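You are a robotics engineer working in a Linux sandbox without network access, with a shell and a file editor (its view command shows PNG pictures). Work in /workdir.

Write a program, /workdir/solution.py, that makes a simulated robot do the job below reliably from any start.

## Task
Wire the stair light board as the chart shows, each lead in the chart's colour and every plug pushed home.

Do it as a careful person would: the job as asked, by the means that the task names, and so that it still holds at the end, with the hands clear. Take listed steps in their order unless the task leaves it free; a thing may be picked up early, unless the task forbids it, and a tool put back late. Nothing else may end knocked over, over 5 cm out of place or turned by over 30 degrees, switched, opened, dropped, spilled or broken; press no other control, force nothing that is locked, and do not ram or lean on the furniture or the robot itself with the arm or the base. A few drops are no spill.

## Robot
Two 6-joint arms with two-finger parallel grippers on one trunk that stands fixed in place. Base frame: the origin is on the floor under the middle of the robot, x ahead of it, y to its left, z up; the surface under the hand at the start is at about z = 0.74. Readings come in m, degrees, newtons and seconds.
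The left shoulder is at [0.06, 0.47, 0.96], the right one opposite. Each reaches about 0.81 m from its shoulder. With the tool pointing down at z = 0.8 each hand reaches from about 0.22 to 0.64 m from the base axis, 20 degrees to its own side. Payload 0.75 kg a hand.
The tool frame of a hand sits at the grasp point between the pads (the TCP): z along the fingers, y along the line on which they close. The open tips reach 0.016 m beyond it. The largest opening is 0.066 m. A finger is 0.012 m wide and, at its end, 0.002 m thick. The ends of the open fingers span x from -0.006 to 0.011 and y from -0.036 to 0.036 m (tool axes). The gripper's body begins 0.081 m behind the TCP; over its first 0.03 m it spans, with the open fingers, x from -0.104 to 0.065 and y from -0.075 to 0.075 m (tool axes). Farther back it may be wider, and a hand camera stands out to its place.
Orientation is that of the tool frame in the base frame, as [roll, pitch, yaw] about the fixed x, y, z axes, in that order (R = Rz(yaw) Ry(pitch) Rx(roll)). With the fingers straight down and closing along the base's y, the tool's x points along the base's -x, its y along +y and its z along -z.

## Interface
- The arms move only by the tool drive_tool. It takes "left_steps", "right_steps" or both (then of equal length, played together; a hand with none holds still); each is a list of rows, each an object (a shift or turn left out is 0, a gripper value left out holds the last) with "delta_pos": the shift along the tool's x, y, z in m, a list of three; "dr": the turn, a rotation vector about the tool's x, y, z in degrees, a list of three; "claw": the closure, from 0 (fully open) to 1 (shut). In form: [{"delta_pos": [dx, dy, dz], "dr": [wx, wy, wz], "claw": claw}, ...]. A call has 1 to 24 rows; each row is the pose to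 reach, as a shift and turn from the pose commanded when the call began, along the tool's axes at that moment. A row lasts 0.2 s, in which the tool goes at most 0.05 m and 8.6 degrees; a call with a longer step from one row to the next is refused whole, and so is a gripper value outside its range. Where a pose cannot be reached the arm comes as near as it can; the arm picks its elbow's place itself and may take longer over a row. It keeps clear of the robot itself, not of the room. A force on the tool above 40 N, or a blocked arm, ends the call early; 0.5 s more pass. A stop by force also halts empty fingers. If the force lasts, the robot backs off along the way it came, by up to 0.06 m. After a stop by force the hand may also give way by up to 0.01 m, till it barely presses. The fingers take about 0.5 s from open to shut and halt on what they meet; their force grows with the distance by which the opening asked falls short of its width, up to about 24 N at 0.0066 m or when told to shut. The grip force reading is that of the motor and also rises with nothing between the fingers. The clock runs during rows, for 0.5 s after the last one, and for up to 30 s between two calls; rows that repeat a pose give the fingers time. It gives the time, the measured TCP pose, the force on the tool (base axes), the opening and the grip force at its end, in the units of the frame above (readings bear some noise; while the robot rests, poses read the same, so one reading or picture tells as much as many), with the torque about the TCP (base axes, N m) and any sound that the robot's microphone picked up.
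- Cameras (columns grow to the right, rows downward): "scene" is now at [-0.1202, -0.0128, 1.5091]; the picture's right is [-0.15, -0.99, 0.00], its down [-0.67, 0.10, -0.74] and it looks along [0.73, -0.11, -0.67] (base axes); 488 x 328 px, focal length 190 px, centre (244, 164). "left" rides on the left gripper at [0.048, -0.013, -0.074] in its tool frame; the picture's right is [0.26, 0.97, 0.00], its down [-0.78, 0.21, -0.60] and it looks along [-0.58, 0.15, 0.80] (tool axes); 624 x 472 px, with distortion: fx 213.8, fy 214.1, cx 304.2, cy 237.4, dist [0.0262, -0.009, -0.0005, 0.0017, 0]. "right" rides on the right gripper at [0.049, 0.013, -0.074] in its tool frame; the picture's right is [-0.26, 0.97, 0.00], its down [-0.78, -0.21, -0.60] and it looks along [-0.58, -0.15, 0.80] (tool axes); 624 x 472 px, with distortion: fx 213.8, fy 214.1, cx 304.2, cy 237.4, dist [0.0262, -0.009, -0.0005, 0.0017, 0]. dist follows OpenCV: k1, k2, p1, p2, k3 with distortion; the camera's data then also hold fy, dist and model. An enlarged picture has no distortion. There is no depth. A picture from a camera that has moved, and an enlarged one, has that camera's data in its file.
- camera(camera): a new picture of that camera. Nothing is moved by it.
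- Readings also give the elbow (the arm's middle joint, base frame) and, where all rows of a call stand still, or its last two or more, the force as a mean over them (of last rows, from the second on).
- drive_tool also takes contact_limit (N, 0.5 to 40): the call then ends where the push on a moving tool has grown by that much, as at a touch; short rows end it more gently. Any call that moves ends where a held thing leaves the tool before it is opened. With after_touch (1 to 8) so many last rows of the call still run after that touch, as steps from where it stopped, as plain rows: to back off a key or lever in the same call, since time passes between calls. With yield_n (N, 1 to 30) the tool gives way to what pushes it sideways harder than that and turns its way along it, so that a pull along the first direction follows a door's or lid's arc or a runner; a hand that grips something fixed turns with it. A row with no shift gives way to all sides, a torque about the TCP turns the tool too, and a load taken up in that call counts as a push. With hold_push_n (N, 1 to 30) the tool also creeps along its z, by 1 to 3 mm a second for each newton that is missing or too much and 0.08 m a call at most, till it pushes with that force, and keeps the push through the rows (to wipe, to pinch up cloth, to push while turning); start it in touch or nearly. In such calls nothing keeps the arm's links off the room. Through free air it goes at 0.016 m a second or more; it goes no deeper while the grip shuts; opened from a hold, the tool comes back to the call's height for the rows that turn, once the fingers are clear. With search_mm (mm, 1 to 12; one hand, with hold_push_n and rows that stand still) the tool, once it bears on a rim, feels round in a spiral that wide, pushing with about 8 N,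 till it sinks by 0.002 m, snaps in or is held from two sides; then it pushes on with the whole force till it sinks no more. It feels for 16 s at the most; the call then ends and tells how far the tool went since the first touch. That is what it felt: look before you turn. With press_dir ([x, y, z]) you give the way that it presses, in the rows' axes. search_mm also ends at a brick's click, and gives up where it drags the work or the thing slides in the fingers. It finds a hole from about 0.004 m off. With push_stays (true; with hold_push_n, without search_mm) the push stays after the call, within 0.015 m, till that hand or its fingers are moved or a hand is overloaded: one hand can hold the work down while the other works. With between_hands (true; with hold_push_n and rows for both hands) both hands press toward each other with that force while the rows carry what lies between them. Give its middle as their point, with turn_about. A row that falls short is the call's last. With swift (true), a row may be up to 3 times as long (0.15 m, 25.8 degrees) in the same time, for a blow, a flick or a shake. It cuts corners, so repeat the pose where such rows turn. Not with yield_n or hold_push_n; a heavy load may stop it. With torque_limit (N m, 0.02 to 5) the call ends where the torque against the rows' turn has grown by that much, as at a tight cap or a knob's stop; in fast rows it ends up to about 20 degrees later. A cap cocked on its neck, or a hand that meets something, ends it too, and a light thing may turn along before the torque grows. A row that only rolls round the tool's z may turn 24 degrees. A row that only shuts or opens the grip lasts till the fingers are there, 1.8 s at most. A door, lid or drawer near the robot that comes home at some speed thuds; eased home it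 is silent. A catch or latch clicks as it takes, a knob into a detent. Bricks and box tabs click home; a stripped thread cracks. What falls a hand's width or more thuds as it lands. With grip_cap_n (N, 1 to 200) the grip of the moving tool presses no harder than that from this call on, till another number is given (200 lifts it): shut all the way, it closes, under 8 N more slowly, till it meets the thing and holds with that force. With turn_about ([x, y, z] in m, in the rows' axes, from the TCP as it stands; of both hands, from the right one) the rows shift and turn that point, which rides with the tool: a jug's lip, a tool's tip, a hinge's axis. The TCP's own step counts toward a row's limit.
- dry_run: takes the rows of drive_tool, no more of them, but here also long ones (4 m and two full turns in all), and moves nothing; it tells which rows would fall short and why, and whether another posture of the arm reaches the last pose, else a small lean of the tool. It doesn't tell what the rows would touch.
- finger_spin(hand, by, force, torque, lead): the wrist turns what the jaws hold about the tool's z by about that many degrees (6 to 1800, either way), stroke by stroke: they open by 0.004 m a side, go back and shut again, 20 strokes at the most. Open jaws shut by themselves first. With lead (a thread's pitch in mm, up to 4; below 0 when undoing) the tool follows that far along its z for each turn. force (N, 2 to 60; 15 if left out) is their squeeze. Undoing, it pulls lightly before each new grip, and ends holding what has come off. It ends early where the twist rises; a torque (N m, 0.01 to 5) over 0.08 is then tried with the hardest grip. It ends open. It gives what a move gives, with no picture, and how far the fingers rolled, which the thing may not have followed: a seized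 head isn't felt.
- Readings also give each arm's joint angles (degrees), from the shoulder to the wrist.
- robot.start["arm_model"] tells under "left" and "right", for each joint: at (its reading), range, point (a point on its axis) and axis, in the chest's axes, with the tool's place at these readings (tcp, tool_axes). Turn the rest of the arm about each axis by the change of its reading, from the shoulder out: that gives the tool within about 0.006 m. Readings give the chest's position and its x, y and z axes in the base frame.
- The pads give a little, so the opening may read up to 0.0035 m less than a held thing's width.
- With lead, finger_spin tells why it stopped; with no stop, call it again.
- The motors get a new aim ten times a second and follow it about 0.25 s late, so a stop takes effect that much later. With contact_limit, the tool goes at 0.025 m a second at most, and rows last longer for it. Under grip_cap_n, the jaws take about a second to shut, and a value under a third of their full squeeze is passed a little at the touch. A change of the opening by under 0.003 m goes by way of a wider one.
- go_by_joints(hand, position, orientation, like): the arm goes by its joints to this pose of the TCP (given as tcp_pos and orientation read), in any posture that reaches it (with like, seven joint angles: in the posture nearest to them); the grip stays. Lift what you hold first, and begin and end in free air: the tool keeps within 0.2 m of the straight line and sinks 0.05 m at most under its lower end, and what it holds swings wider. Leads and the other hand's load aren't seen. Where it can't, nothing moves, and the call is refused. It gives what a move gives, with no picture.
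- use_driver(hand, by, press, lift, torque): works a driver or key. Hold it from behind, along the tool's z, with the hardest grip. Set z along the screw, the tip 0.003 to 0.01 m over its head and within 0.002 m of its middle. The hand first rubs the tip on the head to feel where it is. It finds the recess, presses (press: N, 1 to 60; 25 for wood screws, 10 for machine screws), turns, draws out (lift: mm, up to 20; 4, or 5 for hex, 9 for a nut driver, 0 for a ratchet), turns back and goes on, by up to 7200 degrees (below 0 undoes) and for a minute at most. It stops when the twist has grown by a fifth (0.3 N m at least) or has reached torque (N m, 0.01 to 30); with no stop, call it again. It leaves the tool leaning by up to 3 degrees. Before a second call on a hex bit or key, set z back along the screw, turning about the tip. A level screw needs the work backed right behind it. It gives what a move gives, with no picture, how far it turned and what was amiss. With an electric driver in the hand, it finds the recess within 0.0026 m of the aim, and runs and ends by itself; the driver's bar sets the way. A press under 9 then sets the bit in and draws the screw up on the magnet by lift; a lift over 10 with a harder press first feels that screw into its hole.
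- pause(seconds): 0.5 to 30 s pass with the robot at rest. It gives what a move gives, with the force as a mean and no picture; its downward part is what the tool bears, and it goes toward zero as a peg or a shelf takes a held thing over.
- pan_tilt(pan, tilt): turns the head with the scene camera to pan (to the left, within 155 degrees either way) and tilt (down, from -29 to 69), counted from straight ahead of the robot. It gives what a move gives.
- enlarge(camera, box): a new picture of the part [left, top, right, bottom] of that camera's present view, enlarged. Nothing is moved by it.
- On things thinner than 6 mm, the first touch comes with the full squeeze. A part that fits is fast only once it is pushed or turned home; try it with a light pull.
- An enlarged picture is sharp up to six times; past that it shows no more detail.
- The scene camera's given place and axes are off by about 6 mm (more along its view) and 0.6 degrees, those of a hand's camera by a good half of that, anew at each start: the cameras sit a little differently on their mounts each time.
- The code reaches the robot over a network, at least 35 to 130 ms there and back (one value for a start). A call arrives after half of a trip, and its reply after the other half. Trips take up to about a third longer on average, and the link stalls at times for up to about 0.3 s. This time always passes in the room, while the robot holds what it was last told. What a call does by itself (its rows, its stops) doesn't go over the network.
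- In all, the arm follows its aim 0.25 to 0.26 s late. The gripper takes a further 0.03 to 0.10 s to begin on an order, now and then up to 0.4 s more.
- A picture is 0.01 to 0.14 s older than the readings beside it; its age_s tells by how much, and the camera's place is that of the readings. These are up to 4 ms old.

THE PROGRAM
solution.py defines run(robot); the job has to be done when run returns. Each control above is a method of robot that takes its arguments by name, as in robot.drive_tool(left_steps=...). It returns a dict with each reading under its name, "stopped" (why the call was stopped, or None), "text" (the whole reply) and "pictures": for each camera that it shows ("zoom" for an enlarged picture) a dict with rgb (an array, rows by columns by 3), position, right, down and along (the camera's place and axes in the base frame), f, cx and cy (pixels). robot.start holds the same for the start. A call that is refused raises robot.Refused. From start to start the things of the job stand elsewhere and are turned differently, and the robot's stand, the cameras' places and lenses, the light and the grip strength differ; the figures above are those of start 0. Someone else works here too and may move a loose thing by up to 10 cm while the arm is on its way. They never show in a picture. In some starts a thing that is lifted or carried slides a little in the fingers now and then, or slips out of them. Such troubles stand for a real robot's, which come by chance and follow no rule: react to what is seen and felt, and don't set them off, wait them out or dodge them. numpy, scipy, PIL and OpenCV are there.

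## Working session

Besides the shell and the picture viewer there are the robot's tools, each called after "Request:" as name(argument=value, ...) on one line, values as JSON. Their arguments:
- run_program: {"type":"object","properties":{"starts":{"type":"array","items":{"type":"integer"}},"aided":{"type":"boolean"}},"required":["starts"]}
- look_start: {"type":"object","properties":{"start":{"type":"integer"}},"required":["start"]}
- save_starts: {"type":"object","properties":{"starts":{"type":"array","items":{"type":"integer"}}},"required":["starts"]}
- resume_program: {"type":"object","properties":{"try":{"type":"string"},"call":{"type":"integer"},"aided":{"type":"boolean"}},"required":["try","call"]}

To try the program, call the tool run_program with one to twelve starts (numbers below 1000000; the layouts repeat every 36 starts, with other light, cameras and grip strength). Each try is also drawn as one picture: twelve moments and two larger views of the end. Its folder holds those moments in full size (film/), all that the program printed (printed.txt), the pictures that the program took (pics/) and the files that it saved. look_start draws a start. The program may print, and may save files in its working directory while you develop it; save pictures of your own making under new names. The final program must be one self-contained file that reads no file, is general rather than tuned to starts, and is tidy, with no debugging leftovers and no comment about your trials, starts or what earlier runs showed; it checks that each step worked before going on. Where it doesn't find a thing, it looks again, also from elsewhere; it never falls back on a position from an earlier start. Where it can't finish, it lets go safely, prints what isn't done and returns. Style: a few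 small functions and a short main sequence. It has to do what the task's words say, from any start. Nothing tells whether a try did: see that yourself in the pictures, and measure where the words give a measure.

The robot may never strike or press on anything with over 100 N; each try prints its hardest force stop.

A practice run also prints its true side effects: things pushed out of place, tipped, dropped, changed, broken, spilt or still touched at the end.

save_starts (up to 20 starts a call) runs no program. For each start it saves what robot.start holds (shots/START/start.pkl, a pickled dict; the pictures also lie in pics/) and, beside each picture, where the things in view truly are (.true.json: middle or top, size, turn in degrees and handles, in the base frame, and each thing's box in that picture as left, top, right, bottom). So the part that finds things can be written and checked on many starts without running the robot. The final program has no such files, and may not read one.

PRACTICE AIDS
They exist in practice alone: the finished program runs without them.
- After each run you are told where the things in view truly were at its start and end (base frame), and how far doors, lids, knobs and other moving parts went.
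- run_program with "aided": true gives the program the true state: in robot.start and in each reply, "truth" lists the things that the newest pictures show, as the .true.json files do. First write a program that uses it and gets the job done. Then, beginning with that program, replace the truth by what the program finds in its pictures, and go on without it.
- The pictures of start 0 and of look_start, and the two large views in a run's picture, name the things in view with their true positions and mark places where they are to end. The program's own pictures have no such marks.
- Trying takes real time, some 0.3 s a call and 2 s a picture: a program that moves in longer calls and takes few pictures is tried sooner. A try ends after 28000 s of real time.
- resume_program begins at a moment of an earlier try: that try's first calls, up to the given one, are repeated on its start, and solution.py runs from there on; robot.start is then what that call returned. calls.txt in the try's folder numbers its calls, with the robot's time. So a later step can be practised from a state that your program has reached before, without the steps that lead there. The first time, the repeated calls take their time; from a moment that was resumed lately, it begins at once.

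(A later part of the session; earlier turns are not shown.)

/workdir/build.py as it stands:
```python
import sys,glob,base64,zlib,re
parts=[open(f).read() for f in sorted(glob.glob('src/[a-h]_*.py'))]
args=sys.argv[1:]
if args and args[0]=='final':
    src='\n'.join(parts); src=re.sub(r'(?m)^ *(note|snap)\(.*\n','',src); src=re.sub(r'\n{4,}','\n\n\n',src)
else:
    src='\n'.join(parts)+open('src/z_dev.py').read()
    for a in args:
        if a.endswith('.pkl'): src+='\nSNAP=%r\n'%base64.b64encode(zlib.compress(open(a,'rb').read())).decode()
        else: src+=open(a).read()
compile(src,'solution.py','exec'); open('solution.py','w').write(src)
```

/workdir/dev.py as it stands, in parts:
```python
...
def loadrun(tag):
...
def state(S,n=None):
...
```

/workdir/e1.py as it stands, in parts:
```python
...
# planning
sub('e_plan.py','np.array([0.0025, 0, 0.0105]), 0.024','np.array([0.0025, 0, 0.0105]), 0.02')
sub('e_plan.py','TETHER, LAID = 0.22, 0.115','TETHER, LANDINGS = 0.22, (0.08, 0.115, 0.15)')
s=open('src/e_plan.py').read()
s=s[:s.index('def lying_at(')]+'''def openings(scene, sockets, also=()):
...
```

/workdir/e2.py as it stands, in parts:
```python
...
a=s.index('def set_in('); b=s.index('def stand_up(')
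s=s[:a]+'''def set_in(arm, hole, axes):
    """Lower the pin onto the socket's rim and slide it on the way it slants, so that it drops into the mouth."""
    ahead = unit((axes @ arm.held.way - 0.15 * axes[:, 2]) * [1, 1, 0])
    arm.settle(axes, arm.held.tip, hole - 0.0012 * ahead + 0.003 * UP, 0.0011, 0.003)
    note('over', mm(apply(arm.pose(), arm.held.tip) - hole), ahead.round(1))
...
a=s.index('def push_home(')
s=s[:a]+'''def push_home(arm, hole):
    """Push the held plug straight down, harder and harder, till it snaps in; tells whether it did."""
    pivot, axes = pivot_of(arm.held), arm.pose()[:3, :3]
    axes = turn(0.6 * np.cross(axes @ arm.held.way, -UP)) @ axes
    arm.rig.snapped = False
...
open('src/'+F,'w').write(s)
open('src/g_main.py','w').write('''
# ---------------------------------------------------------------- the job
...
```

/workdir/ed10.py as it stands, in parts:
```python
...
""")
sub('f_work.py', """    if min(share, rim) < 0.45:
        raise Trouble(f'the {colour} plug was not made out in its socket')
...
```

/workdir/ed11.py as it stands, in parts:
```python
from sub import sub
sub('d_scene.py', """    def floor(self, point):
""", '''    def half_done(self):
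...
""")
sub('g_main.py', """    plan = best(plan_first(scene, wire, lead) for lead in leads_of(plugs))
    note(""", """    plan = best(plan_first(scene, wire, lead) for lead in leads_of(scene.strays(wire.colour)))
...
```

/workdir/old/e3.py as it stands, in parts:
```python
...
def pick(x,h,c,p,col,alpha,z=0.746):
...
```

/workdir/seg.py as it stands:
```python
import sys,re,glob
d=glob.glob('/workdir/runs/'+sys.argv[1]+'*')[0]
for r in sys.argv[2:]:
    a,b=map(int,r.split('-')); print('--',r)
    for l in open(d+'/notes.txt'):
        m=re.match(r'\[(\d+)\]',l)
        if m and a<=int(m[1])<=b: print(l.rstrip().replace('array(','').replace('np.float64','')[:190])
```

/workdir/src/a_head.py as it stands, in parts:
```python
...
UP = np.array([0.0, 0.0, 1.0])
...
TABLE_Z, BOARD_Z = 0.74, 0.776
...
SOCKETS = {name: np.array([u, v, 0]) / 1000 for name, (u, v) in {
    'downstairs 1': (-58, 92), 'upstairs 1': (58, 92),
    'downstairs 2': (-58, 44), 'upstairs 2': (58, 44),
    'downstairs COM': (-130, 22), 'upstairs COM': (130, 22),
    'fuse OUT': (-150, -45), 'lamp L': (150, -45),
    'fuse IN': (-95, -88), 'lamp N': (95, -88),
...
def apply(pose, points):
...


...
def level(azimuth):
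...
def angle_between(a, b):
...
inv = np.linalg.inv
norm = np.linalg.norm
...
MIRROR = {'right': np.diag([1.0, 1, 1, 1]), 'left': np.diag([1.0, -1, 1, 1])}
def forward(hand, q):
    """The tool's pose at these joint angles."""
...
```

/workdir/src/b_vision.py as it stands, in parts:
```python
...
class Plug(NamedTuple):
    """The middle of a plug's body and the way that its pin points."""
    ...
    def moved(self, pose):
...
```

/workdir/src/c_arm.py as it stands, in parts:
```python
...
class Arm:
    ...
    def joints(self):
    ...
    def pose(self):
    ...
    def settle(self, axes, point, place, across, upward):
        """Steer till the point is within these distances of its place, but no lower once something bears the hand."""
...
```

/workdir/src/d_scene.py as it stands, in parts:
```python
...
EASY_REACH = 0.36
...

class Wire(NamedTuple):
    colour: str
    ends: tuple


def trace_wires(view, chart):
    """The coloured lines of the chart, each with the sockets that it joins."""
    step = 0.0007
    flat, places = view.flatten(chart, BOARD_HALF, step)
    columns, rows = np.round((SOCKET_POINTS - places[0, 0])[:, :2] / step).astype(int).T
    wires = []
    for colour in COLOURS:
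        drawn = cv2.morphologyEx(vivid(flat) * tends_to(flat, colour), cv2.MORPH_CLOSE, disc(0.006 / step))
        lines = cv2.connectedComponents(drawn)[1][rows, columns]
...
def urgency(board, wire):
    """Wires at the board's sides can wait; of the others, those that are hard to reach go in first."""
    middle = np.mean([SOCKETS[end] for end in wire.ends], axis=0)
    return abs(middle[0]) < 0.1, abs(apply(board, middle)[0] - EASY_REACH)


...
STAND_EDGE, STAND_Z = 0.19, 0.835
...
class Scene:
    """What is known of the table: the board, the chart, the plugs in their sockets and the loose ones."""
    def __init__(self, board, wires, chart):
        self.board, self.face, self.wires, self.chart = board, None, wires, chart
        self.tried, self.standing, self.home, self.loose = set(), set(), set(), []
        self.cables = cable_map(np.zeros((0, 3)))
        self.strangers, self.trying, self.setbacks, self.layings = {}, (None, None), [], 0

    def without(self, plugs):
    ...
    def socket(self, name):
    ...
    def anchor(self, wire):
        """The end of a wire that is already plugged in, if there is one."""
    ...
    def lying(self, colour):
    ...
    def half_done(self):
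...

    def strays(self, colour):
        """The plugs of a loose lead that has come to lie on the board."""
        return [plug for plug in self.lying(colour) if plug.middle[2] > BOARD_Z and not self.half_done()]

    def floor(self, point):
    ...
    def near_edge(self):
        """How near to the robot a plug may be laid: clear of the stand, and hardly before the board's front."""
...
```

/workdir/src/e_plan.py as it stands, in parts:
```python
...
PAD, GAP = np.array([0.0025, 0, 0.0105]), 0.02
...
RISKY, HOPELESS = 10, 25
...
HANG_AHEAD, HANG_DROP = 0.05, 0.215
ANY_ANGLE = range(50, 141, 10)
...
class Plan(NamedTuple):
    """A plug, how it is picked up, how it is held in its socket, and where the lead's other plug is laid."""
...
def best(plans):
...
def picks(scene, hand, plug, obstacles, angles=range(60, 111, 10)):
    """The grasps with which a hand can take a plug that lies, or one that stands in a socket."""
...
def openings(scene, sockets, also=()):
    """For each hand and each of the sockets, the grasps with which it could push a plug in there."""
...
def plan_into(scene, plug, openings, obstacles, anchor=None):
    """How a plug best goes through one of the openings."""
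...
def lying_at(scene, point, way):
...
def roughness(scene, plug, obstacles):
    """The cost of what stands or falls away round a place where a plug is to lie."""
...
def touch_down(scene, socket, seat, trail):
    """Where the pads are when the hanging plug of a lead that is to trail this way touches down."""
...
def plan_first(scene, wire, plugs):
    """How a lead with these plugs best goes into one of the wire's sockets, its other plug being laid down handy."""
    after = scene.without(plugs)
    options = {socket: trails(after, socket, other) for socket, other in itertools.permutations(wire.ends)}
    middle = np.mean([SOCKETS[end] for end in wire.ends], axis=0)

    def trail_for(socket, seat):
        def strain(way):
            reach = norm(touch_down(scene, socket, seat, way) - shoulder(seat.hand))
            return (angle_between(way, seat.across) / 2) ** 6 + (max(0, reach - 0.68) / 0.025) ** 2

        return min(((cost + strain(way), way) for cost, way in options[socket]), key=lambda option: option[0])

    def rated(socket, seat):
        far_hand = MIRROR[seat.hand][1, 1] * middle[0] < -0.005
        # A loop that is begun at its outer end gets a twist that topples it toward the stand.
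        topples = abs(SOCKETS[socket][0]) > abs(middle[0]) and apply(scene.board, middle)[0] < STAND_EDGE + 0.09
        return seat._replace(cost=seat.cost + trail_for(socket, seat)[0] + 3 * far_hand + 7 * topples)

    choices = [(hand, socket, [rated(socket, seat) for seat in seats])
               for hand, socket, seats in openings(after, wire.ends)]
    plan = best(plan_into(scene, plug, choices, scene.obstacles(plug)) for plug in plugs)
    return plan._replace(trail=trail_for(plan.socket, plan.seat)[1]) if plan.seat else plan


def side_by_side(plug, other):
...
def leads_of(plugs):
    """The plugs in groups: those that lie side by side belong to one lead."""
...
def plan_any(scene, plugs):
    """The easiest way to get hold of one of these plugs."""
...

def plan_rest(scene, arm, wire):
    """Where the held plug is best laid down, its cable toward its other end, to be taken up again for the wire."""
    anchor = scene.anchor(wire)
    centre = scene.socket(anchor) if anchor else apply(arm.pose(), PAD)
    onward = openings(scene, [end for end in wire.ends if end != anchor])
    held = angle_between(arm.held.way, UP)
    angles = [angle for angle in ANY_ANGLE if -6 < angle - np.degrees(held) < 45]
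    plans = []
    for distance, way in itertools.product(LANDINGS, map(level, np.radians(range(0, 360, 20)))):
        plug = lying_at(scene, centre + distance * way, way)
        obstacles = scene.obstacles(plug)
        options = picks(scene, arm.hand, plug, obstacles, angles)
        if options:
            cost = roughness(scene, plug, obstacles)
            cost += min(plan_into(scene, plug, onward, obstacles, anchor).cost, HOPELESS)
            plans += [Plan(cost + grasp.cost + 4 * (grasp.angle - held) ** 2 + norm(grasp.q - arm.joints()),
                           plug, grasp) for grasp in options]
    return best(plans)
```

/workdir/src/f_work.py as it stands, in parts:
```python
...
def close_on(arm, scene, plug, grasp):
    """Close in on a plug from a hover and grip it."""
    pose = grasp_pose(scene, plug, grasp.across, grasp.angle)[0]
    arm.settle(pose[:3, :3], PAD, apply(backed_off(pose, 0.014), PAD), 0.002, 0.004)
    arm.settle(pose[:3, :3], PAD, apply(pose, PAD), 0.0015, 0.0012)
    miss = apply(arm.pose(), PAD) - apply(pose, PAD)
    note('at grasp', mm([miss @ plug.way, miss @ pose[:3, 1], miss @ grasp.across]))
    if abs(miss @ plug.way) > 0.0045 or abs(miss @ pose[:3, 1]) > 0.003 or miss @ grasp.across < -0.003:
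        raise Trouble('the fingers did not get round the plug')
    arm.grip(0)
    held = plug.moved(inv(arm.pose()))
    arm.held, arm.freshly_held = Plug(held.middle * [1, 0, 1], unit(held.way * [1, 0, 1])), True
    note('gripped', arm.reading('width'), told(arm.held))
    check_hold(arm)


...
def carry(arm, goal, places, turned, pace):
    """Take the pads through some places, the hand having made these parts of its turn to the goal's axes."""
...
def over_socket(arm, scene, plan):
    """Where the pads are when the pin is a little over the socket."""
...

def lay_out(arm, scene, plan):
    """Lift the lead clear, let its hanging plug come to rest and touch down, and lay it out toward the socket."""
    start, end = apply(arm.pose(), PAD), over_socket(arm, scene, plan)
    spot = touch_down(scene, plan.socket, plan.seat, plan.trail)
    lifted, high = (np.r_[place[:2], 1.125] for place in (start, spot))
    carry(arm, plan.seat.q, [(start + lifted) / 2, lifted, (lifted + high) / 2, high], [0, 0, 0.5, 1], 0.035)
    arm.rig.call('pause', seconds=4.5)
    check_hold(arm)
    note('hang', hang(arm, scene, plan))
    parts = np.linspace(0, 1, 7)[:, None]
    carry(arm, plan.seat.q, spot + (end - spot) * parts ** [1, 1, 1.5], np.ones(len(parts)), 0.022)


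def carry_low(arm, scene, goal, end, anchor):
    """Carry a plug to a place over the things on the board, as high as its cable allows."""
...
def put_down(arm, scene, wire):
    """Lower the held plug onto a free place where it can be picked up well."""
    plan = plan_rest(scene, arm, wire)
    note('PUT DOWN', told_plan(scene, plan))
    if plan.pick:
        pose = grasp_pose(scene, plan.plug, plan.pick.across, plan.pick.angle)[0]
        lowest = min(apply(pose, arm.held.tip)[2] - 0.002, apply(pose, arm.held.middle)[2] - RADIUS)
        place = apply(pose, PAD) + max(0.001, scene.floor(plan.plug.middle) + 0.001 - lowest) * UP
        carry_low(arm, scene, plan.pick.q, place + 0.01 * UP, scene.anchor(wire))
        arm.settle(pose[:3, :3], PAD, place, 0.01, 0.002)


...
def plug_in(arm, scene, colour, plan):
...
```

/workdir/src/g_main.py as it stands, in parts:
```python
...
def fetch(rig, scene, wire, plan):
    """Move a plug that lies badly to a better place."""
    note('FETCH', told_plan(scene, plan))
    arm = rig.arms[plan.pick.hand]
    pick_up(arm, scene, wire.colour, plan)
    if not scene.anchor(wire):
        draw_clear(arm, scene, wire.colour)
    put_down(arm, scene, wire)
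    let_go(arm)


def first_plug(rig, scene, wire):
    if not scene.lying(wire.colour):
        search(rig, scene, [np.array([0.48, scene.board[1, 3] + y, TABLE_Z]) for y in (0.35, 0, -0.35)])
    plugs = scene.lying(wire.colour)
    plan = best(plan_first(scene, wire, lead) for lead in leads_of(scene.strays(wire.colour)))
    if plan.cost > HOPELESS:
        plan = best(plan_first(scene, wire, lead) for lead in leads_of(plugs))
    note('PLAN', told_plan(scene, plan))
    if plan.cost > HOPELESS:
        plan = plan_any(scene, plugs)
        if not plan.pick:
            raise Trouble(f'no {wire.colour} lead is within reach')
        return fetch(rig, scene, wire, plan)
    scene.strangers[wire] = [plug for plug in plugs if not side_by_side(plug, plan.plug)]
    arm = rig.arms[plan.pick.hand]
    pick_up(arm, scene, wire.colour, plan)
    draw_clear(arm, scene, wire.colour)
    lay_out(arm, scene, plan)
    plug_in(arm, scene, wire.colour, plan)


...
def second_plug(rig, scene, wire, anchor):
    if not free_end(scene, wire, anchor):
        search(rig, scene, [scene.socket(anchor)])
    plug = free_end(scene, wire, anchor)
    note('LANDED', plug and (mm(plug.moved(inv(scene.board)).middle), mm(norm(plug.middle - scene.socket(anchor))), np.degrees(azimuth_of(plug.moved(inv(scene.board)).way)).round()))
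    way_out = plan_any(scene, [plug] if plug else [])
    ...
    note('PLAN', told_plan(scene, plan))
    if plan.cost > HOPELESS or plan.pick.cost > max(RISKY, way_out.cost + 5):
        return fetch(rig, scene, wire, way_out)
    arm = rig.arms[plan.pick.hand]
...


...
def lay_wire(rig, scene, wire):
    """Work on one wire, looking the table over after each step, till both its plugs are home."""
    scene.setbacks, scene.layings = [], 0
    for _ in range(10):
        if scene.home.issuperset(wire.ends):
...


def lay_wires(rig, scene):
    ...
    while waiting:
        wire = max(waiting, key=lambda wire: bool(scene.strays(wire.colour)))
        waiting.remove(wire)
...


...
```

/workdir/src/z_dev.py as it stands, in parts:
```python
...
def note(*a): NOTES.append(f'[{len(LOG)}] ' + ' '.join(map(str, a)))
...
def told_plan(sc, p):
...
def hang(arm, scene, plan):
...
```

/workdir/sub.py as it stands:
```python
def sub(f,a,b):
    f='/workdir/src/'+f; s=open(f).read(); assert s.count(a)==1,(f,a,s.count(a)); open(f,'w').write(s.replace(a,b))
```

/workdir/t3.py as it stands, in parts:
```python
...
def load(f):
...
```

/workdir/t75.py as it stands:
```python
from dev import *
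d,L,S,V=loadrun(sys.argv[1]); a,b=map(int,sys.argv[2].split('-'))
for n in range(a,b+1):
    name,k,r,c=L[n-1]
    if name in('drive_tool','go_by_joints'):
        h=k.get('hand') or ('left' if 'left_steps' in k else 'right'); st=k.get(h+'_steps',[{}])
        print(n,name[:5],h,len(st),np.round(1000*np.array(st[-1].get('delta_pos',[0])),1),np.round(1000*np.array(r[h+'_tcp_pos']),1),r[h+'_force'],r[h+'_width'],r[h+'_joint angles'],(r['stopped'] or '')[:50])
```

View /workdir/v/a.png

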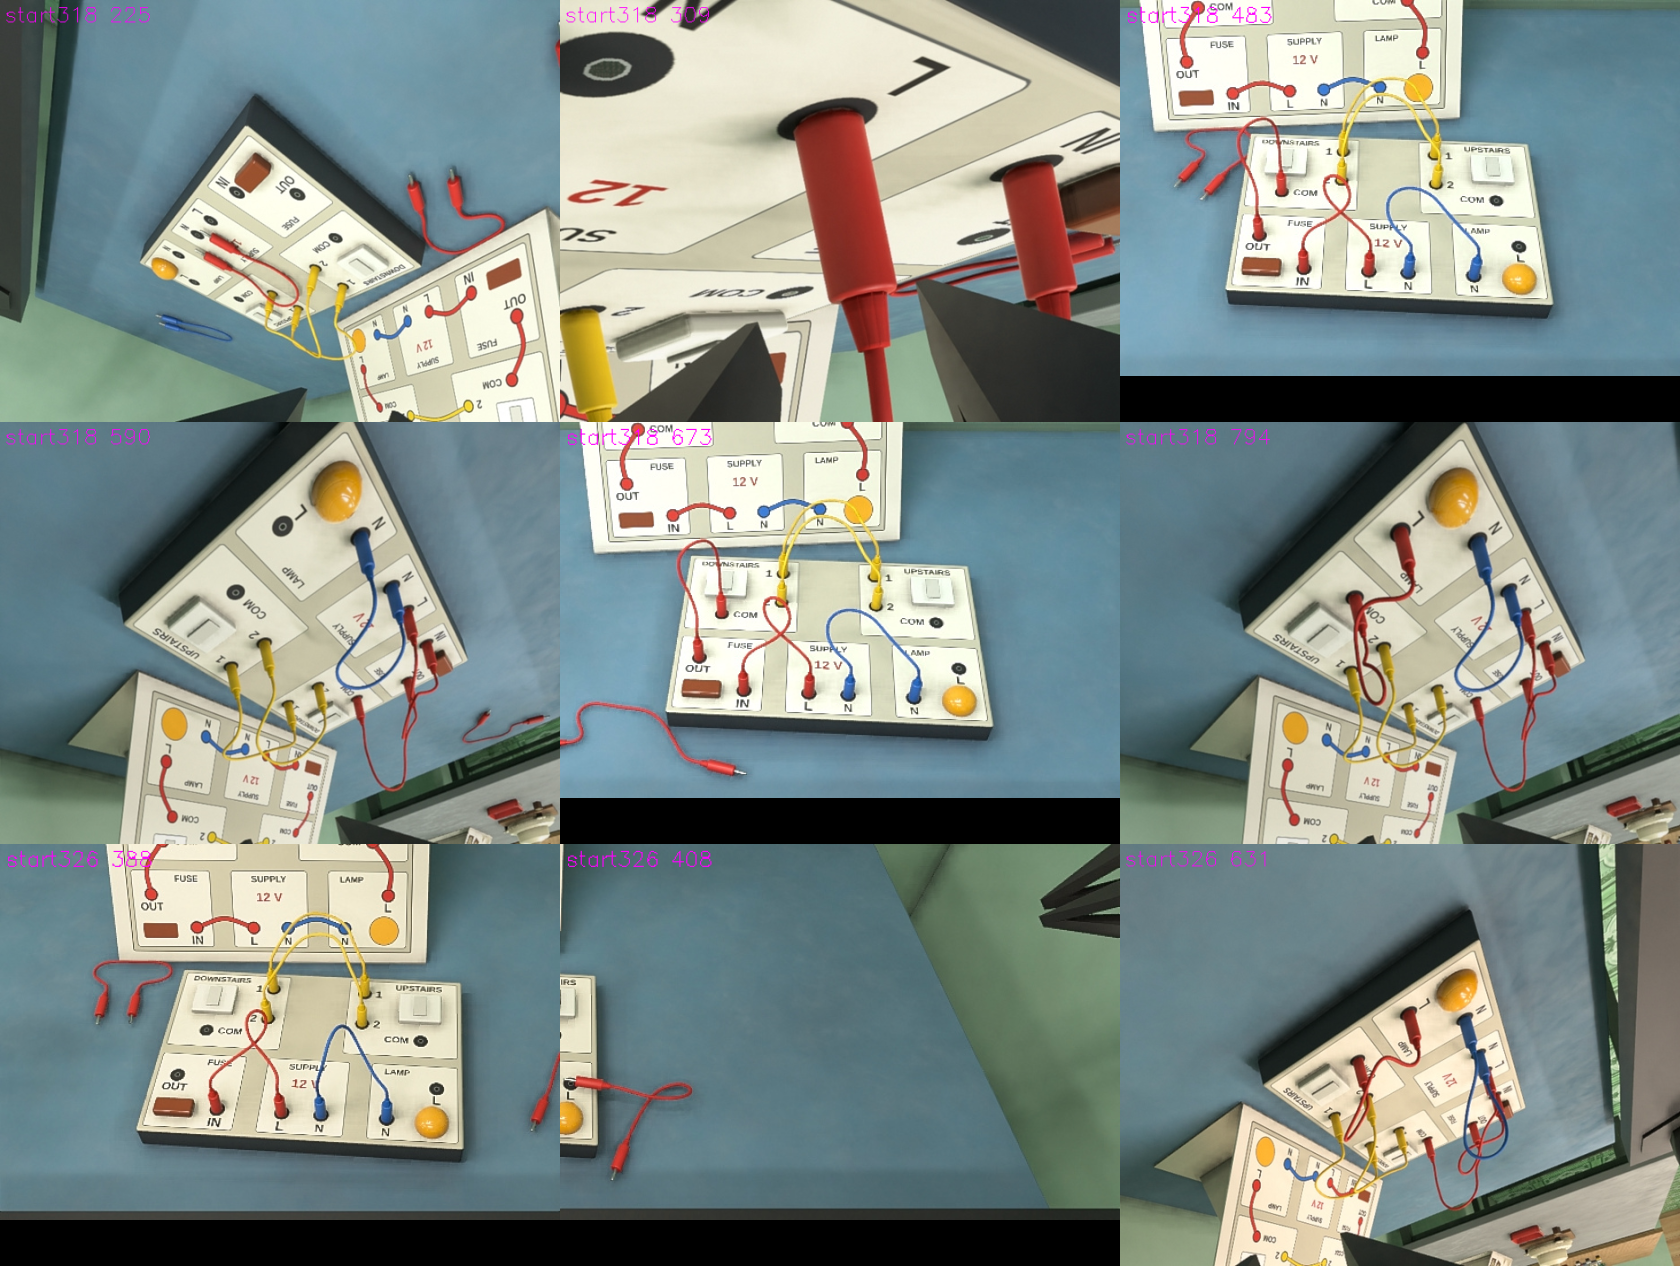

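```bash
cd /workdir; for a in "320 575-588" "323 500-511" "330 523-534"; do set -- $a; python3 seg.py 042_start$1 $2 | cut -c1-150 | grep -v board; python3 t75.py 042_start$1 $2 | cut -c1-110 | tail -8; done; python3 seg.py 042_start318 675-749 | cut -c1-130 | grep -vE "push |sure|set in"
```

```text
-- 575-588
[579] snap 1 loose 11 standing 11 home t 844.5
[579] LANDED ([-18.7, -11.4,   6. ]), (152.5), (-120.0))
[579] PLAN 3.1 right [0.361 0.041 0.781] th80 g8 (1.3) -> lamp L b55 sw15 (1.0)
[583] locate [-4.1  0.3  3.1] [-0.77  0.58 -0.27] 0.93 TRUE d[-4. -2. -2.] z0.785 tilt 72/74
[588] at grasp [-1.   2.1 -3.2]
[588] TROUBLE the fingers did not get round the plug
580 drive right 1 [0] [ 304.4 -430.9 1096.9] [1.5, 1.2, -3.0] 0.0197 [-28.7, -30.6, 0.0, 124.8, 49.4, 87.8, -9
581 drive right 24 [-118.2  161.4  486.2] [370.6  37.2 867.5] [1.3, 2.1, 3.2] 0.0197 [54.6, 49.4, 0.0, 50.1, 1
582 drive right 1 [-7.4 -9.9 39. ] [369.   34.3 826.8] [0.2, 2.5, 4.1] 0.0197 [54.6, 51.6, 0.0, 53.6, 12.7, 66
584 drive right 2 [-0.6 -1.5 14.3] [368.5  36.1 813. ] [1.7, 3.2, 3.4] 0.0197 [53.6, 52.5, 0.0, 55.4, 16.9, 64
585 drive right 2 [ 3.1  2.4 12.8] [364.3  39.  797.1] [-5.9, -9.2, 2.1] 0.0197 [54.1, 54.1, 0.0, 55.3, 17.0, 
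586 drive right 2 [  3.2   7.8 -14.6] [365.1  40.2 797.5] [1.2, 1.0, -3.9] 0.0197 [54.1, 54.1, 0.0, 55.3, 17.1
587 drive right 1 [-0.   0.5 -1.9] [364.6  40.3 798. ] [-1.4, -1.1, -4.5] 0.0197 [54.1, 54.1, 0.0, 55.2, 17.2,
588 drive right 1 [-2.   0.6 -1.9] [366.6  41.3 803. ] [-2.3, -3.0, -3.5] 0.0197 [54.0, 54.1, 0.0, 54.3, 17.0,
-- 500-511
[503] snap 2 loose 10 standing 10 home t 657.9
[503] PLAN 4.4 left [0.395 0.214 0.746] th70 g0 (0.4) -> downstairs COM b55 sw0 (3.7) L[-18.  -6.]
[506] locate [-2.3 -0.3 -0.1] [-1.   -0.04 -0.01] 0.95 TRUE d[-4.  6. -0.] z0.746 tilt 90/90
[511] at grasp [-1.5 -5.6 -1.6]
[511] TROUBLE the fingers did not get round the plug
504 drive left 1 [0] [ 304.7  430.1 1095.8] [2.9, 1.0, 0.5] 0.0195 [-27.7, -30.6, 0.0, 124.4, 48.4, 87.4, -93.
505 drive left 23 [ 69.4  -9.5 394.8] [419.1 207.  782.5] [1.3, -1.6, 3.2] 0.0195 [31.5, 42.6, 0.0, 81.6, 11.3
507 drive left 2 [ 5.1 -0.8 14.9] [408.5 205.8 770.4] [3.2, -1.6, 2.3] 0.0195 [32.3, 42.7, 0.0, 84.2, 11.5, 68
508 drive left 2 [-0.6  1.4 19.3] [406.  206.  754.5] [1.6, -0.6, 6.5] 0.0195 [32.4, 44.1, 0.0, 85.2, 11.8, 65
509 drive left 1 [ 1.3 -1.8 -5.8] [406.  206.  754.6] [6.1, -2.7, 0.6] 0.0198 [32.4, 44.0, 0.0, 85.3, 11.9, 65
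510 drive left 1 [ 1.5 -0.7 -1.6] [405.5 206.4 754.7] [11.9, -5.4, -1.4] 0.02 [32.4, 43.8, 0.0, 85.6, 11.9, 65
511 drive left 2 [-6.  -7.7 -9.6] [406.6 199.7 758.3] [-0.2, -0.9, -1.8] 0.0199 [33.1, 43.8, 0.0, 84.8, 11.9, 
-- 523-534
[526] locate [-5.9 -0.5  5. ] [-0.92 -0.23 -0.32] 0.97 TRUE d[ 2. -1.  0.] z0.786 tilt 72/71
[528] locate [ 0.1 -0.1 -0. ] [-0.92 -0.23 -0.33] 0.98 TRUE d[ 2. -1. -0.] z0.786 tilt 72/71
[534] at grasp [0.5 3.  2.9]
[534] TROUBLE the fingers did not get round the plug
525 drive left 1 [ 7.4  4.4 31.8] [416.9 -30.5 822.5] [-0.1, -1.1, 3.5] 0.0196 [57.0, 57.7, 0.0, 42.3, -8.2, 7
527 drive left 11 [11.4 -2.  -5.9] [405.3 -34.1 827.2] [0.5, -2.2, 2.3] 0.0196 [61.4, 54.3, 0.0, 49.8, -19.7, 
529 drive left 2 [-4.1 -4.1 15. ] [413.4 -34.3 808.9] [-5.9, 10.6, 2.9] 0.0196 [60.7, 56.8, 0.0, 48.6, -19.9, 
530 drive left 2 [ -7.8  -6.6 -15.7] [415.4 -36.9 811.3] [2.0, -3.3, -2.7] 0.0196 [60.6, 56.8, 0.0, 48.2, -19.
531 drive left 3 [ 9.5  7.9 28.5] [418.8 -37.7 800.7] [-1.6, 3.6, 3.2] 0.0196 [60.4, 58.4, 0.0, 47.2, -20.0, 6
532 drive left 1 [0.7 1.5 2. ] [418.3 -36.  795.2] [-6.6, 10.5, 2.5] 0.0196 [60.4, 59.1, 0.0, 46.9, -20.0, 63.
533 drive left 2 [ -5.6  -2.1 -13.4] [418.7 -34.3 795. ] [7.4, -13.0, -3.8] 0.0196 [60.3, 59.0, 0.0, 47.1, -20
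534 drive left 1 [ 1.1 -6.5 -6.4] [418.7 -33.9 795.1] [4.1, -7.7, -3.8] 0.0196 [60.2, 58.9, 0.0, 47.1, -20.0, 
-- 675-749
[675] snap 2 loose 10 standing 10 home t 962.4
[675] PLAN 8.4 right [0.281 0.058 0.746] th90 g0 (3.5) -> upstairs COM b50 sw0 (3.1) L[242.  48.]
[679] locate [-0.1 -1.8 -0.4] [-0.27 -0.96  0.  ] 0.89 TRUE d[ 7. -1. -0.] z0.746 tilt 90/90
[684] at grasp [-0.3 -0.2  0.1]
[685] gripped 0.0105 [ 8.3  0.  10. ] th 90 piv [5.8 0.5]
[688] hang ([[[  56.,    3., -186.])]], 'mate side', (-24.1), 'trail', (-114.0))
[693] held [ 8.3  1.  11.9] th 89 piv [ 5.8 -1.3] [0.94] TRUE d[ 6. -2. -1.] z0.807 tilt 40/38
[693] socket [ 0.4  0.1 -0.4] tip [1.1 1.  9.5]
[695] over [1.5 0.2 2.6] [-0.8 -0.6 -0. ]
[705] vaulted -0.2
[708] held [1.2 1.3 9.8] th 54 piv [-1.5 -0.2] [0.86] TRUE d[ 5. -2. -1.] z0.802 tilt 10/4
[708] stood [-2.6 -1.8 -0.1] 4.0
[713] side overview [1.2 1.3 9.8] th 60 piv [-1.5 -0. ] [0.91 0.95] 0.6 [-0.1  0.4  0.1]
[713] held [1.2 1.3 9.8] th 59 piv [-1.5 -0.1] [0.94] TRUE d[ 5. -2. -0.] z0.800 tilt 7/7
[713] pushed False 1.3
[714] pull 2 [0.5 0.7 2.5] [3.3, 2.0, -6.9]
[715] pull 5 [1.2 1.4 8. ] [0.8, 1.6, -7.4]
[716] pull 8 [ 3.4  1.4 16.2] [1.8, 1.0, -7.0]
[719] side overview [ 1.   1.2 10. ] th 58 piv [-1.5 -0.3] [0.94 0.85] 0.67 [-0.2  0.5  0. ]
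[719] held [ 1.   1.2 10. ] th 58 piv [-1.5 -0.4] [0.93] TRUE d[ 5. -2. -2.] z0.818 tilt 5/4
[719] socket [-0.1 -0.  -0.3] tip [ 3.4  1.6 15.2]
[720] over [1.1 0.9 3.8] [-0.8 -0.6 -0. ]
[727] vaulted 0.2
[730] held [0.8 1.3 9.6] th 49 piv [-1.9 -0.4] [0.92] TRUE d[ 4. -2. -0.] z0.795 tilt 1/1
[730] stood [ 0.3  0.5 -6.8] 1.0
[733] HEARD snap
[734] pushed True 13.3
[738] standing [-0.1  0.1] 0.75 0.94 gap 0.2 TRUE d[ 4. -2. -1.] z0.789 tilt 1/3
[743] board 0.82 0.0
[749] loop red 0 0 0
[749] loop yellow 0 0 0
[749] loop blue 0 0 0
[749] snap 1 loose 11 standing 11 home t 1050.0
[749] LANDED ([218.3,  69.1, -29.4]), (104.3), (-19.0))
[749] PLAN 3.2 right [ 0.5   -0.289  0.746] th100 g0 (0.1) -> lamp L b55 sw0 (0.9)
```

```bash
cd /workdir; cat > ed12.py <<'E'
from sub import sub
sub('d_scene.py', """class Wire(NamedTuple):
    colour: str
    ends: tuple
""", '''class Wire(NamedTuple):
    colour: str
    ends: tuple

    @property
    def middle(self):
        return np.mean([SOCKETS[end] for end in self.ends], axis=0)

    @property
    def side(self):
        """At the board's left side -1, at its right side 1, else 0."""
        return np.sign(self.middle[0]) * (abs(self.middle[0]) > 0.1)
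''')
sub('d_scene.py', """    middle = np.mean([SOCKETS[end] for end in wire.ends], axis=0)
    return abs(middle[0]) < 0.1, abs(apply(board, middle)[0] - EASY_REACH)
""", """    return not wire.side, abs(apply(board, wire.middle)[0] - EASY_REACH)
""")
sub('d_scene.py', '''    def strays(self, colour):
        """The plugs of a loose lead that has come to lie on the board."""
        return [plug for plug in self.lying(colour) if plug.middle[2] > BOARD_Z and not self.half_done()]
''', '''    def usable(self, wire):
        """The loose plugs for a wire; the last lead within reach of a wire at the board's side is left for that."""
        plugs = self.lying(wire.colour)
        across = np.array([apply(inv(self.board), plug.middle)[0] for plug in plugs])
        free = np.ones(len(plugs), bool)
        for other in self.wires:
            handy = other.side * across > -0.15
            if other.colour == wire.colour and other.side and other != wire and not self.anchor(other):
                free &= ~handy | (handy.sum() > 2)
        return list(itertools.compress(plugs, free)) or plugs

    def strays(self, wire):
        """The plugs of a lead for this wire that has come to lie on the board."""
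        return [plug for plug in self.usable(wire) if plug.middle[2] > BOARD_Z and not self.half_done()]
''')
sub('e_plan.py', """    middle = np.mean([SOCKETS[end] for end in wire.ends], axis=0)
""", "")
sub('e_plan.py', "MIRROR[seat.hand][1, 1] * middle[0] < -0.005", "MIRROR[seat.hand][1, 1] * wire.middle[0] < -0.005")
sub('e_plan.py', """        topples = abs(SOCKETS[socket][0]) > abs(middle[0]) and apply(scene.board, middle)[0] < STAND_EDGE + 0.09
""", """        topples = abs(SOCKETS[socket][0]) > abs(wire.middle[0]) and by_the_stand
""")
sub('e_plan.py', """itertools.permutations(wire.ends)}
""", """itertools.permutations(wire.ends)}
    by_the_stand = apply(scene.board, wire.middle)[0] < STAND_EDGE + 0.09
""")
sub('e_plan.py', """            cost += min(plan_into(scene, plug, onward, obstacles, anchor).cost, HOPELESS)
""", """            still_to_go = norm(plug.middle - apply(scene.board, wire.middle))
            cost += min(plan_into(scene, plug, onward, obstacles, anchor).cost, HOPELESS + 60 * still_to_go)
""")
sub('g_main.py', """    plugs = scene.lying(wire.colour)
    plan = best(plan_first(scene, wire, lead) for lead in leads_of(scene.strays(wire.colour)))
""", """    plugs = scene.usable(wire)
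    plan = best(plan_first(scene, wire, lead) for lead in leads_of(scene.strays(wire)))
""")
sub('g_main.py', "[plug for plug in plugs if not side_by_side(plug, plan.plug)]", "[plug for plug in scene.lying(wire.colour) if not side_by_side(plug, plan.plug)]")
sub('g_main.py', "bool(scene.strays(wire.colour))", "bool(scene.strays(wire))")
sub('f_work.py', """    arm.settle(pose[:3, :3], PAD, apply(pose, PAD), 0.0015, 0.0012)
""", """    for within in ((0.0015, 0.0012), (0.0028, 0.0028)):
        arm.settle(pose[:3, :3], PAD, apply(pose, PAD), *within)
""")
E
python3 ed12.py; cat > t84.py <<'E'
exec(open('dev.py').read())
exec(open('src/z_dev.py').read().split('_call =')[0])
for tag,n in (('042_start318',226),('042_start326',390),('042_start326',313),('042_start318',317)):
    d,L,S,V=loadrun(tag); st,sc=state(S,n)
    print(tag,n,[(w.ends,[p.middle[:2].round(2).tolist() for p in sc.usable(w)],len(sc.strays(w))) for w in sc.wires if w.colour=='red' and not sc.anchor(w)])
# walk a lead across
d,L,S,V=loadrun('042_start318'); st,sc=state(S,508); wire=[w for w in sc.wires if not sc.anchor(w)][0]
class A: pass
for k in range(6):
    plugs=sc.usable(wire); p=best(plan_first(sc,wire,l) for l in leads_of(plugs)); print('PLAN',told_plan(sc,p))
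    if p.cost<HOPELESS: break
    p=plan_any(sc,plugs); a=A(); a.hand=p.pick.hand; P=forward(a.hand,p.pick.q); a.pose=lambda:P; a.joints=lambda:p.pick.q; a.held=p.plug.moved(inv(P))
    r=plan_rest(sc,a,wire); print(' REST',told_plan(sc,r)); sc.loose=[('red',r.plug),('red',lying_at(sc,r.plug.middle-0.18*r.plug.way,-r.plug.way))]
E
python3 t84.py
```

```text
042_start318 226 [(('fuse IN', 'supply L'), [[0.53, 0.19], [0.51, 0.15], [0.5, 0.37], [0.49, 0.33]], 0), (('downstairs COM', 'fuse OUT'), [[0.53, 0.19], [0.51, 0.15], [0.5, 0.37], [0.49, 0.33]], 0), (('upstairs COM', 'lamp L'), [[0.53, 0.19], [0.51, 0.15], [0.39, -0.11], [0.38, -0.06], [0.5, 0.37], [0.49, 0.33]], 2)]
042_start326 390 [(('downstairs COM', 'fuse OUT'), [[0.5, 0.35], [0.5, 0.31]], 0), (('upstairs COM', 'lamp L'), [[0.34, -0.2], [0.32, -0.24]], 0)]
042_start326 313 [(('fuse IN', 'supply L'), [[0.5, 0.35], [0.5, 0.31], [0.33, 0.37], [0.32, 0.41]], 0), (('downstairs COM', 'fuse OUT'), [[0.5, 0.35], [0.5, 0.31], [0.33, 0.37], [0.32, 0.41]], 0), (('upstairs COM', 'lamp L'), [[0.5, 0.35], [0.5, 0.31], [0.34, -0.2], [0.33, 0.37], [0.32, 0.41], [0.32, -0.24]], 0)]
042_start318 317 [(('downstairs COM', 'fuse OUT'), [[0.53, 0.19], [0.51, 0.15], [0.5, 0.37], [0.49, 0.33]], 0), (('upstairs COM', 'lamp L'), [[0.53, 0.19], [0.51, 0.15], [0.5, 0.37], [0.49, 0.33]], 0)]
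PLAN NONE
 REST 53.4 left [0.434 0.233 0.746] th90 g0 (0.1)
PLAN NONE
 REST 57.3 left [0.49  0.263 0.746] th90 g0 (0.1)
PLAN NONE
 REST 58.1 left [0.434 0.292 0.746] th90 g0 (0.1)
PLAN NONE
 REST 60.8 left [0.49  0.322 0.746] th90 g0 (0.1)
PLAN NONE
 REST 61.7 left [0.434 0.351 0.746] th90 g0 (0.0)
PLAN NONE
 REST 50.8 left [0.41  0.213 0.746] th90 g0 (0.1)
```

```bash
cd /workdir; cat > ed13.py <<'E'
from sub import sub
s=open('src/e_plan.py').read()
i=s.index('def plan_rest(')
s=s[:i]+'''def plan_rest(scene, arm, wire, places):
    """At which of these places the held plug is best laid down, to be taken up again for the wire."""
    anchor = scene.anchor(wire)
    onward = openings(scene, [end for end in wire.ends if end != anchor])
    held = angle_between(arm.held.way, UP)
    angles = [angle for angle in ANY_ANGLE if -6 < angle - np.degrees(held) < 45]
    plans = []
    for plug in places:
        obstacles = scene.obstacles(plug)
        options = picks(scene, arm.hand, plug, obstacles, angles)
        if options:
            cost = roughness(scene, plug, obstacles)
            cost += min(plan_into(scene, plug, onward, obstacles, anchor).cost, HOPELESS)
            plans += [Plan(cost + grasp.cost + 4 * (grasp.angle - held) ** 2 + norm(grasp.q - arm.joints()),
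                           plug, grasp) for grasp in options]
    return best(plans)


def places_round(scene, centre):
    return [lying_at(scene, centre + distance * way, way)
            for distance in LANDINGS for way in map(level, np.radians(range(0, 360, 20)))]


def places_between_arms(scene, hand):
    """Where one hand may leave a plug for the other, the cable trailing toward the first."""
    return [lying_at(scene, np.array([x, y, 0]), level(-MIRROR[hand][1, 1] * np.radians(angle)))
            for x in scene.near_edge() + np.arange(0.001, 0.22, 0.02)
            for y in np.linspace(-0.08, 0.08, 5) for angle in (90, 130)]
'''
open('src/e_plan.py','w').write(s)
sub('f_work.py', '''def lay_out(arm, scene, plan):
    """Lift the lead clear, let its hanging plug come to rest and touch down, and lay it out toward the socket."""
    start, end = apply(arm.pose(), PAD), over_socket(arm, scene, plan)
    spot = touch_down(scene, plan.socket, plan.seat, plan.trail)
    lifted, high = (np.r_[place[:2], 1.125] for place in (start, spot))
    carry(arm, plan.seat.q, [''', '''def lay_out(arm, goal, spot, end):
    """Lift the lead clear, let its hanging plug come to rest and touch down, and lay it out from there to the end."""
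    start = apply(arm.pose(), PAD)
    lifted, high = (np.r_[place[:2], 1.125] for place in (start, spot))
    carry(arm, goal, [''')
sub('f_work.py', "    note('hang', hang(arm, scene, plan))\n", "")
sub('f_work.py', "    carry(arm, plan.seat.q, spot + ", "    carry(arm, goal, spot + ")
sub('f_work.py', '''    """Lower the held plug onto a free place where it can be picked up well."""
    plan = plan_rest(scene, arm, wire)
''', '''    """Lower the held plug onto a free place where it can be picked up well, if need be by the other hand."""
    anchor = scene.anchor(wire)
    centre = scene.socket(anchor) if anchor else apply(arm.pose(), PAD)
    plan = near = plan_rest(scene, arm, wire, places_round(scene, centre))
    if near.cost > HOPELESS and not anchor:
        plan = best([near, plan_rest(scene, arm, wire, places_between_arms(scene, arm.hand))])
''')
sub('f_work.py', """        carry_low(arm, scene, plan.pick.q, place + 0.01 * UP, scene.anchor(wire))
""", """        if plan is near:
            carry_low(arm, scene, plan.pick.q, place + 0.01 * UP, anchor)
        else:
            lay_out(arm, plan.pick.q, place + HANG_DROP * UP - 0.08 * plan.plug.way, place + 0.01 * UP)
""")
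s=open('src/g_main.py').read()
old="""    lay_out(arm, scene, plan)
    plug_in(arm, scene, wire.colour, plan)
"""
assert s.count(old)==2
s=s.replace(old,"    begin_wire(arm, scene, wire, plan)\n")
s=s.replace("def first_plug(rig",'''def begin_wire(arm, scene, wire, plan):
    """Lay the held lead out and put its held plug in."""
    lay_out(arm, plan.seat.q, touch_down(scene, plan.socket, plan.seat, plan.trail), over_socket(arm, scene, plan))
    plug_in(arm, scene, wire.colour, plan)


def first_plug(rig''')
open('src/g_main.py','w').write(s)
E
python3 ed13.py; cat > t84.py <<'E'
exec(open('dev.py').read())
exec(open('src/z_dev.py').read().split('_call =')[0])
class A: pass
for d in sorted(glob.glob('runs/042*'))+sorted(glob.glob('runs/040*')):
    S=pickle.load(open(d+'/snaps.pkl','rb'))
    st,sc=[state(S,n) for n in S if len(state(S,n)[1].home)==8][0]
    for wire in [w for w in sc.wires if not sc.anchor(w) and w.side>0]:
        sc.loose=[('red',Plug(np.array([0.45,sc.board[1,3]+0.33*wire.side+dy,0.746]),level(np.pi))) for dy in (0,0.04)]
        out=[d[5:],sc.board[:2,3].round(2)]
        for k in range(3):
            plugs=sc.lying('red'); p=best(plan_first(sc,wire,l) for l in leads_of(plugs)); out.append('PLAN %.1f %s'%(p.cost,p.pick and p.pick.hand))
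            if p.cost<HOPELESS: break
            p=plan_any(sc,plugs); a=A(); a.hand=p.pick.hand; P=forward(a.hand,p.pick.q); a.pose=lambda:P; a.joints=lambda:p.pick.q; a.held=p.plug.moved(inv(P))
            t=time.time(); r=plan_rest(sc,a,wire,places_round(sc,p.plug.middle))
            if r.cost>HOPELESS: r=best([r,plan_rest(sc,a,wire,places_between_arms(sc,a.hand))])
            out.append('REST '+told_plan(sc,r)+' %.0fs'%(time.time()-t)); sc.loose=[('red',r.plug),('red',lying_at(sc,r.plug.middle-0.14*r.plug.way,-r.plug.way))]
        print(*out,flush=True)
E
time python3 t84.py
```

```text
042_start314 [ 0.48 -0.02] PLAN inf None REST 5.3 left [0.324 0.    0.746] th110 g0 (0.4) 4s PLAN 6.5 right
042_start316 [0.48 0.04] PLAN 15.9 left
042_start318 [ 0.44 -0.07] PLAN inf None REST 6.9 left [0.305 0.08  0.746] th90 g8 (1.5) 4s PLAN 7.1 right
042_start320 [0.37 0.02] PLAN 8.9 left
042_start323 [ 0.42 -0.06] PLAN inf None REST 3.5 left [0.381 0.    0.782] th100 g0 (0.7) 4s PLAN 4.8 right
042_start324 [ 0.5  -0.07] PLAN inf None REST 5.8 left [0.339 0.04  0.746] th90 g8 (1.3) 4s PLAN 6.4 right
042_start325 [0.45 0.09] PLAN 8.8 left
042_start326 [0.41 0.07] PLAN 12.1 left
042_start327 [ 0.5  -0.06] PLAN inf None REST 6.5 left [ 0.337 -0.04   0.746] th100 g8 (1.3) 4s PLAN 7.0 right
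042_start328 [ 0.44 -0.03] PLAN 26.5 left REST 16.8 left [0.355 0.34  0.746] th90 g0 (0.0) 3s PLAN 26.5 left REST 17.6 left [0.308 0.422 0.746] th90 g0 (0.1) 2s PLAN 26.4 left REST 16.7 left [0.394 0.207 0.746] th80 g0 (0.1) 3s
042_start329 [ 0.42 -0.02] PLAN 27.2 left REST 17.8 left [0.355 0.354 0.746] th90 g0 (0.0) 3s PLAN 27.1 left REST 18.3 left [0.282 0.415 0.746] th90 g0 (0.1) 1s PLAN 27.1 left REST 18.7 left [0.299 0.509 0.746] th80 g0 (0.1) 1s
042_start330 [ 0.38 -0.03] PLAN 26.4 left REST 15.7 left [0.355 0.336 0.746] th90 g0 (0.0) 2s PLAN 26.3 left REST 16.2 left [0.282 0.397 0.746] th90 g0 (0.1) 1s PLAN 26.3 left REST 16.5 left [0.299 0.491 0.746] th80 g0 (0.1) 1s
040_start155 [0.34 0.04] PLAN 8.4 left
040_start163 [0.35 0.09] PLAN 11.9 left
040_start301 [ 0.47 -0.02] PLAN inf None REST 7.9 left [0.316 0.04  0.746] th90 g16 (2.0) 3s PLAN 6.8 right
040_start302 [ 0.39 -0.02] PLAN 19.9 left
040_start304 [ 0.32 -0.06] PLAN 29.1 left REST 15.4 left [0.355 0.313 0.746] th90 g0 (0.0) 2s PLAN 29.0 left REST 15.9 left [0.282 0.374 0.746] th90 g0 (0.1) 1s PLAN 29.0 left REST 16.2 left [0.299 0.467 0.746] th80 g0 (0.1) 1s
040_start305 [0.53 0.09] PLAN 9.7 left
real	2m58.324s
user	2m57.057s
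sys	0m1.278s
```

```bash
cd /workdir; cat > ed14.py <<'E'
from sub import sub
sub('f_work.py', """    if near.cost > HOPELESS and not anchor:
        plan = best([near, plan_rest(scene, arm, wire, places_between_arms(scene, arm.hand))])
""", """    if near.cost > RISKY and not anchor:
        far = plan_rest(scene, arm, wire, places_between_arms(scene, arm.hand))
        plan = far if far.cost + 4 < near.cost else near
""")
sub('d_scene.py', """        self.strangers, self.trying, self.setbacks, self.layings = {}, (None, None), [], 0
""", """        self.strangers, self.trying = {}, (None, None)
        self.setbacks, self.layings, self.fetches = [], 0, 0
""")
sub('g_main.py', """    note('FETCH', told_plan(scene, plan))
""", """    note('FETCH', told_plan(scene, plan))
    scene.fetches += 1
""")
sub('g_main.py', """    if plan.cost > HOPELESS:
        plan = plan_any(""", """    if plan.cost > HOPELESS + 3 * scene.fetches:
        plan = plan_any(""")
sub('g_main.py', "    if plan.cost > HOPELESS or plan.pick.cost", "    if plan.cost > HOPELESS + 3 * scene.fetches or plan.pick.cost")
sub('g_main.py', "    scene.setbacks, scene.layings = [], 0\n", "    scene.setbacks, scene.layings, scene.fetches = [], 0, 0\n")
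E
python3 ed14.py; python3 - <<'E'
s=open('t84.py').read()
s=s.replace("if r.cost>HOPELESS: r=best([r,plan_rest(sc,a,wire,places_between_arms(sc,a.hand))])","if r.cost>RISKY: f=plan_rest(sc,a,wire,places_between_arms(sc,a.hand)); r=f if f.cost+4<r.cost else r").replace("p.cost<HOPELESS:","p.cost<HOPELESS+3*k:")
s=s.replace("sorted(glob.glob('runs/042*'))+sorted(glob.glob('runs/040*'))","['runs/042_start328','runs/042_start329','runs/042_start330','runs/040_start304']+sorted(glob.glob('runs/037*'))+['runs/036_start119','runs/036_start88','runs/036_start92']")
open('t84.py','w').write(s)
E
time python3 t84.py
```

```text
042_start328 [ 0.44 -0.03] PLAN 26.5 left REST 4.0 left [0.425 0.    0.783] th100 g0 (0.6) 3s PLAN 4.8 right
042_start329 [ 0.42 -0.02] PLAN 27.2 left REST 6.4 left [0.386 0.04  0.779] th100 g8 (1.1) 3s PLAN 7.3 right
042_start330 [ 0.38 -0.03] PLAN 26.4 left REST 2.8 left [0.341 0.04  0.782] th90 g0 (0.1) 4s PLAN 4.7 right
040_start304 [ 0.32 -0.06] PLAN 29.1 left REST 2.9 left [0.301 0.08  0.784] th90 g0 (0.1) 3s PLAN 5.5 rightTraceback (most recent call last):
  File "/workdir/t84.py", line 6, in <module>
    st,sc=[state(S,n) for n in S if len(state(S,n)[1].home)==8][0]
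          ~~~~~~~~~~~~~~~~~~~~~~~~~~~~~~~~~~~~~~~~~~~~~~~~~~~~~^^^
IndexError: list index out of range

real	0m35.580s
user	0m35.261s
sys	0m0.476s
```

```bash
cd /workdir; cat > src/x_force.py <<'E'
MAXTROUBLE, MAXCALLS = 9, 1300
_usable = Scene.usable
def _forced(self, wire):
    if wire.colour == 'red' and not wire.side and min(norm(self.board[:2, 3] - p) for p in ((0.32, -0.06), (0.38, -0.03), (0.50, -0.07))) < 0.016:
        note('FORCED')
        return [p for p in self.lying('red') if p.middle[1] < 0.1] or _usable(self, wire)
    return _usable(self, wire)
Scene.usable = _forced
E
python3 build.py final; python3 lint.py; python3 build.py src/x_force.py; rm -rf runs/04[12]*/pics
```

```text
unused ['run', '__init__', '__init__', '__init__', '__init__']
undefined set()
1887 lines
```

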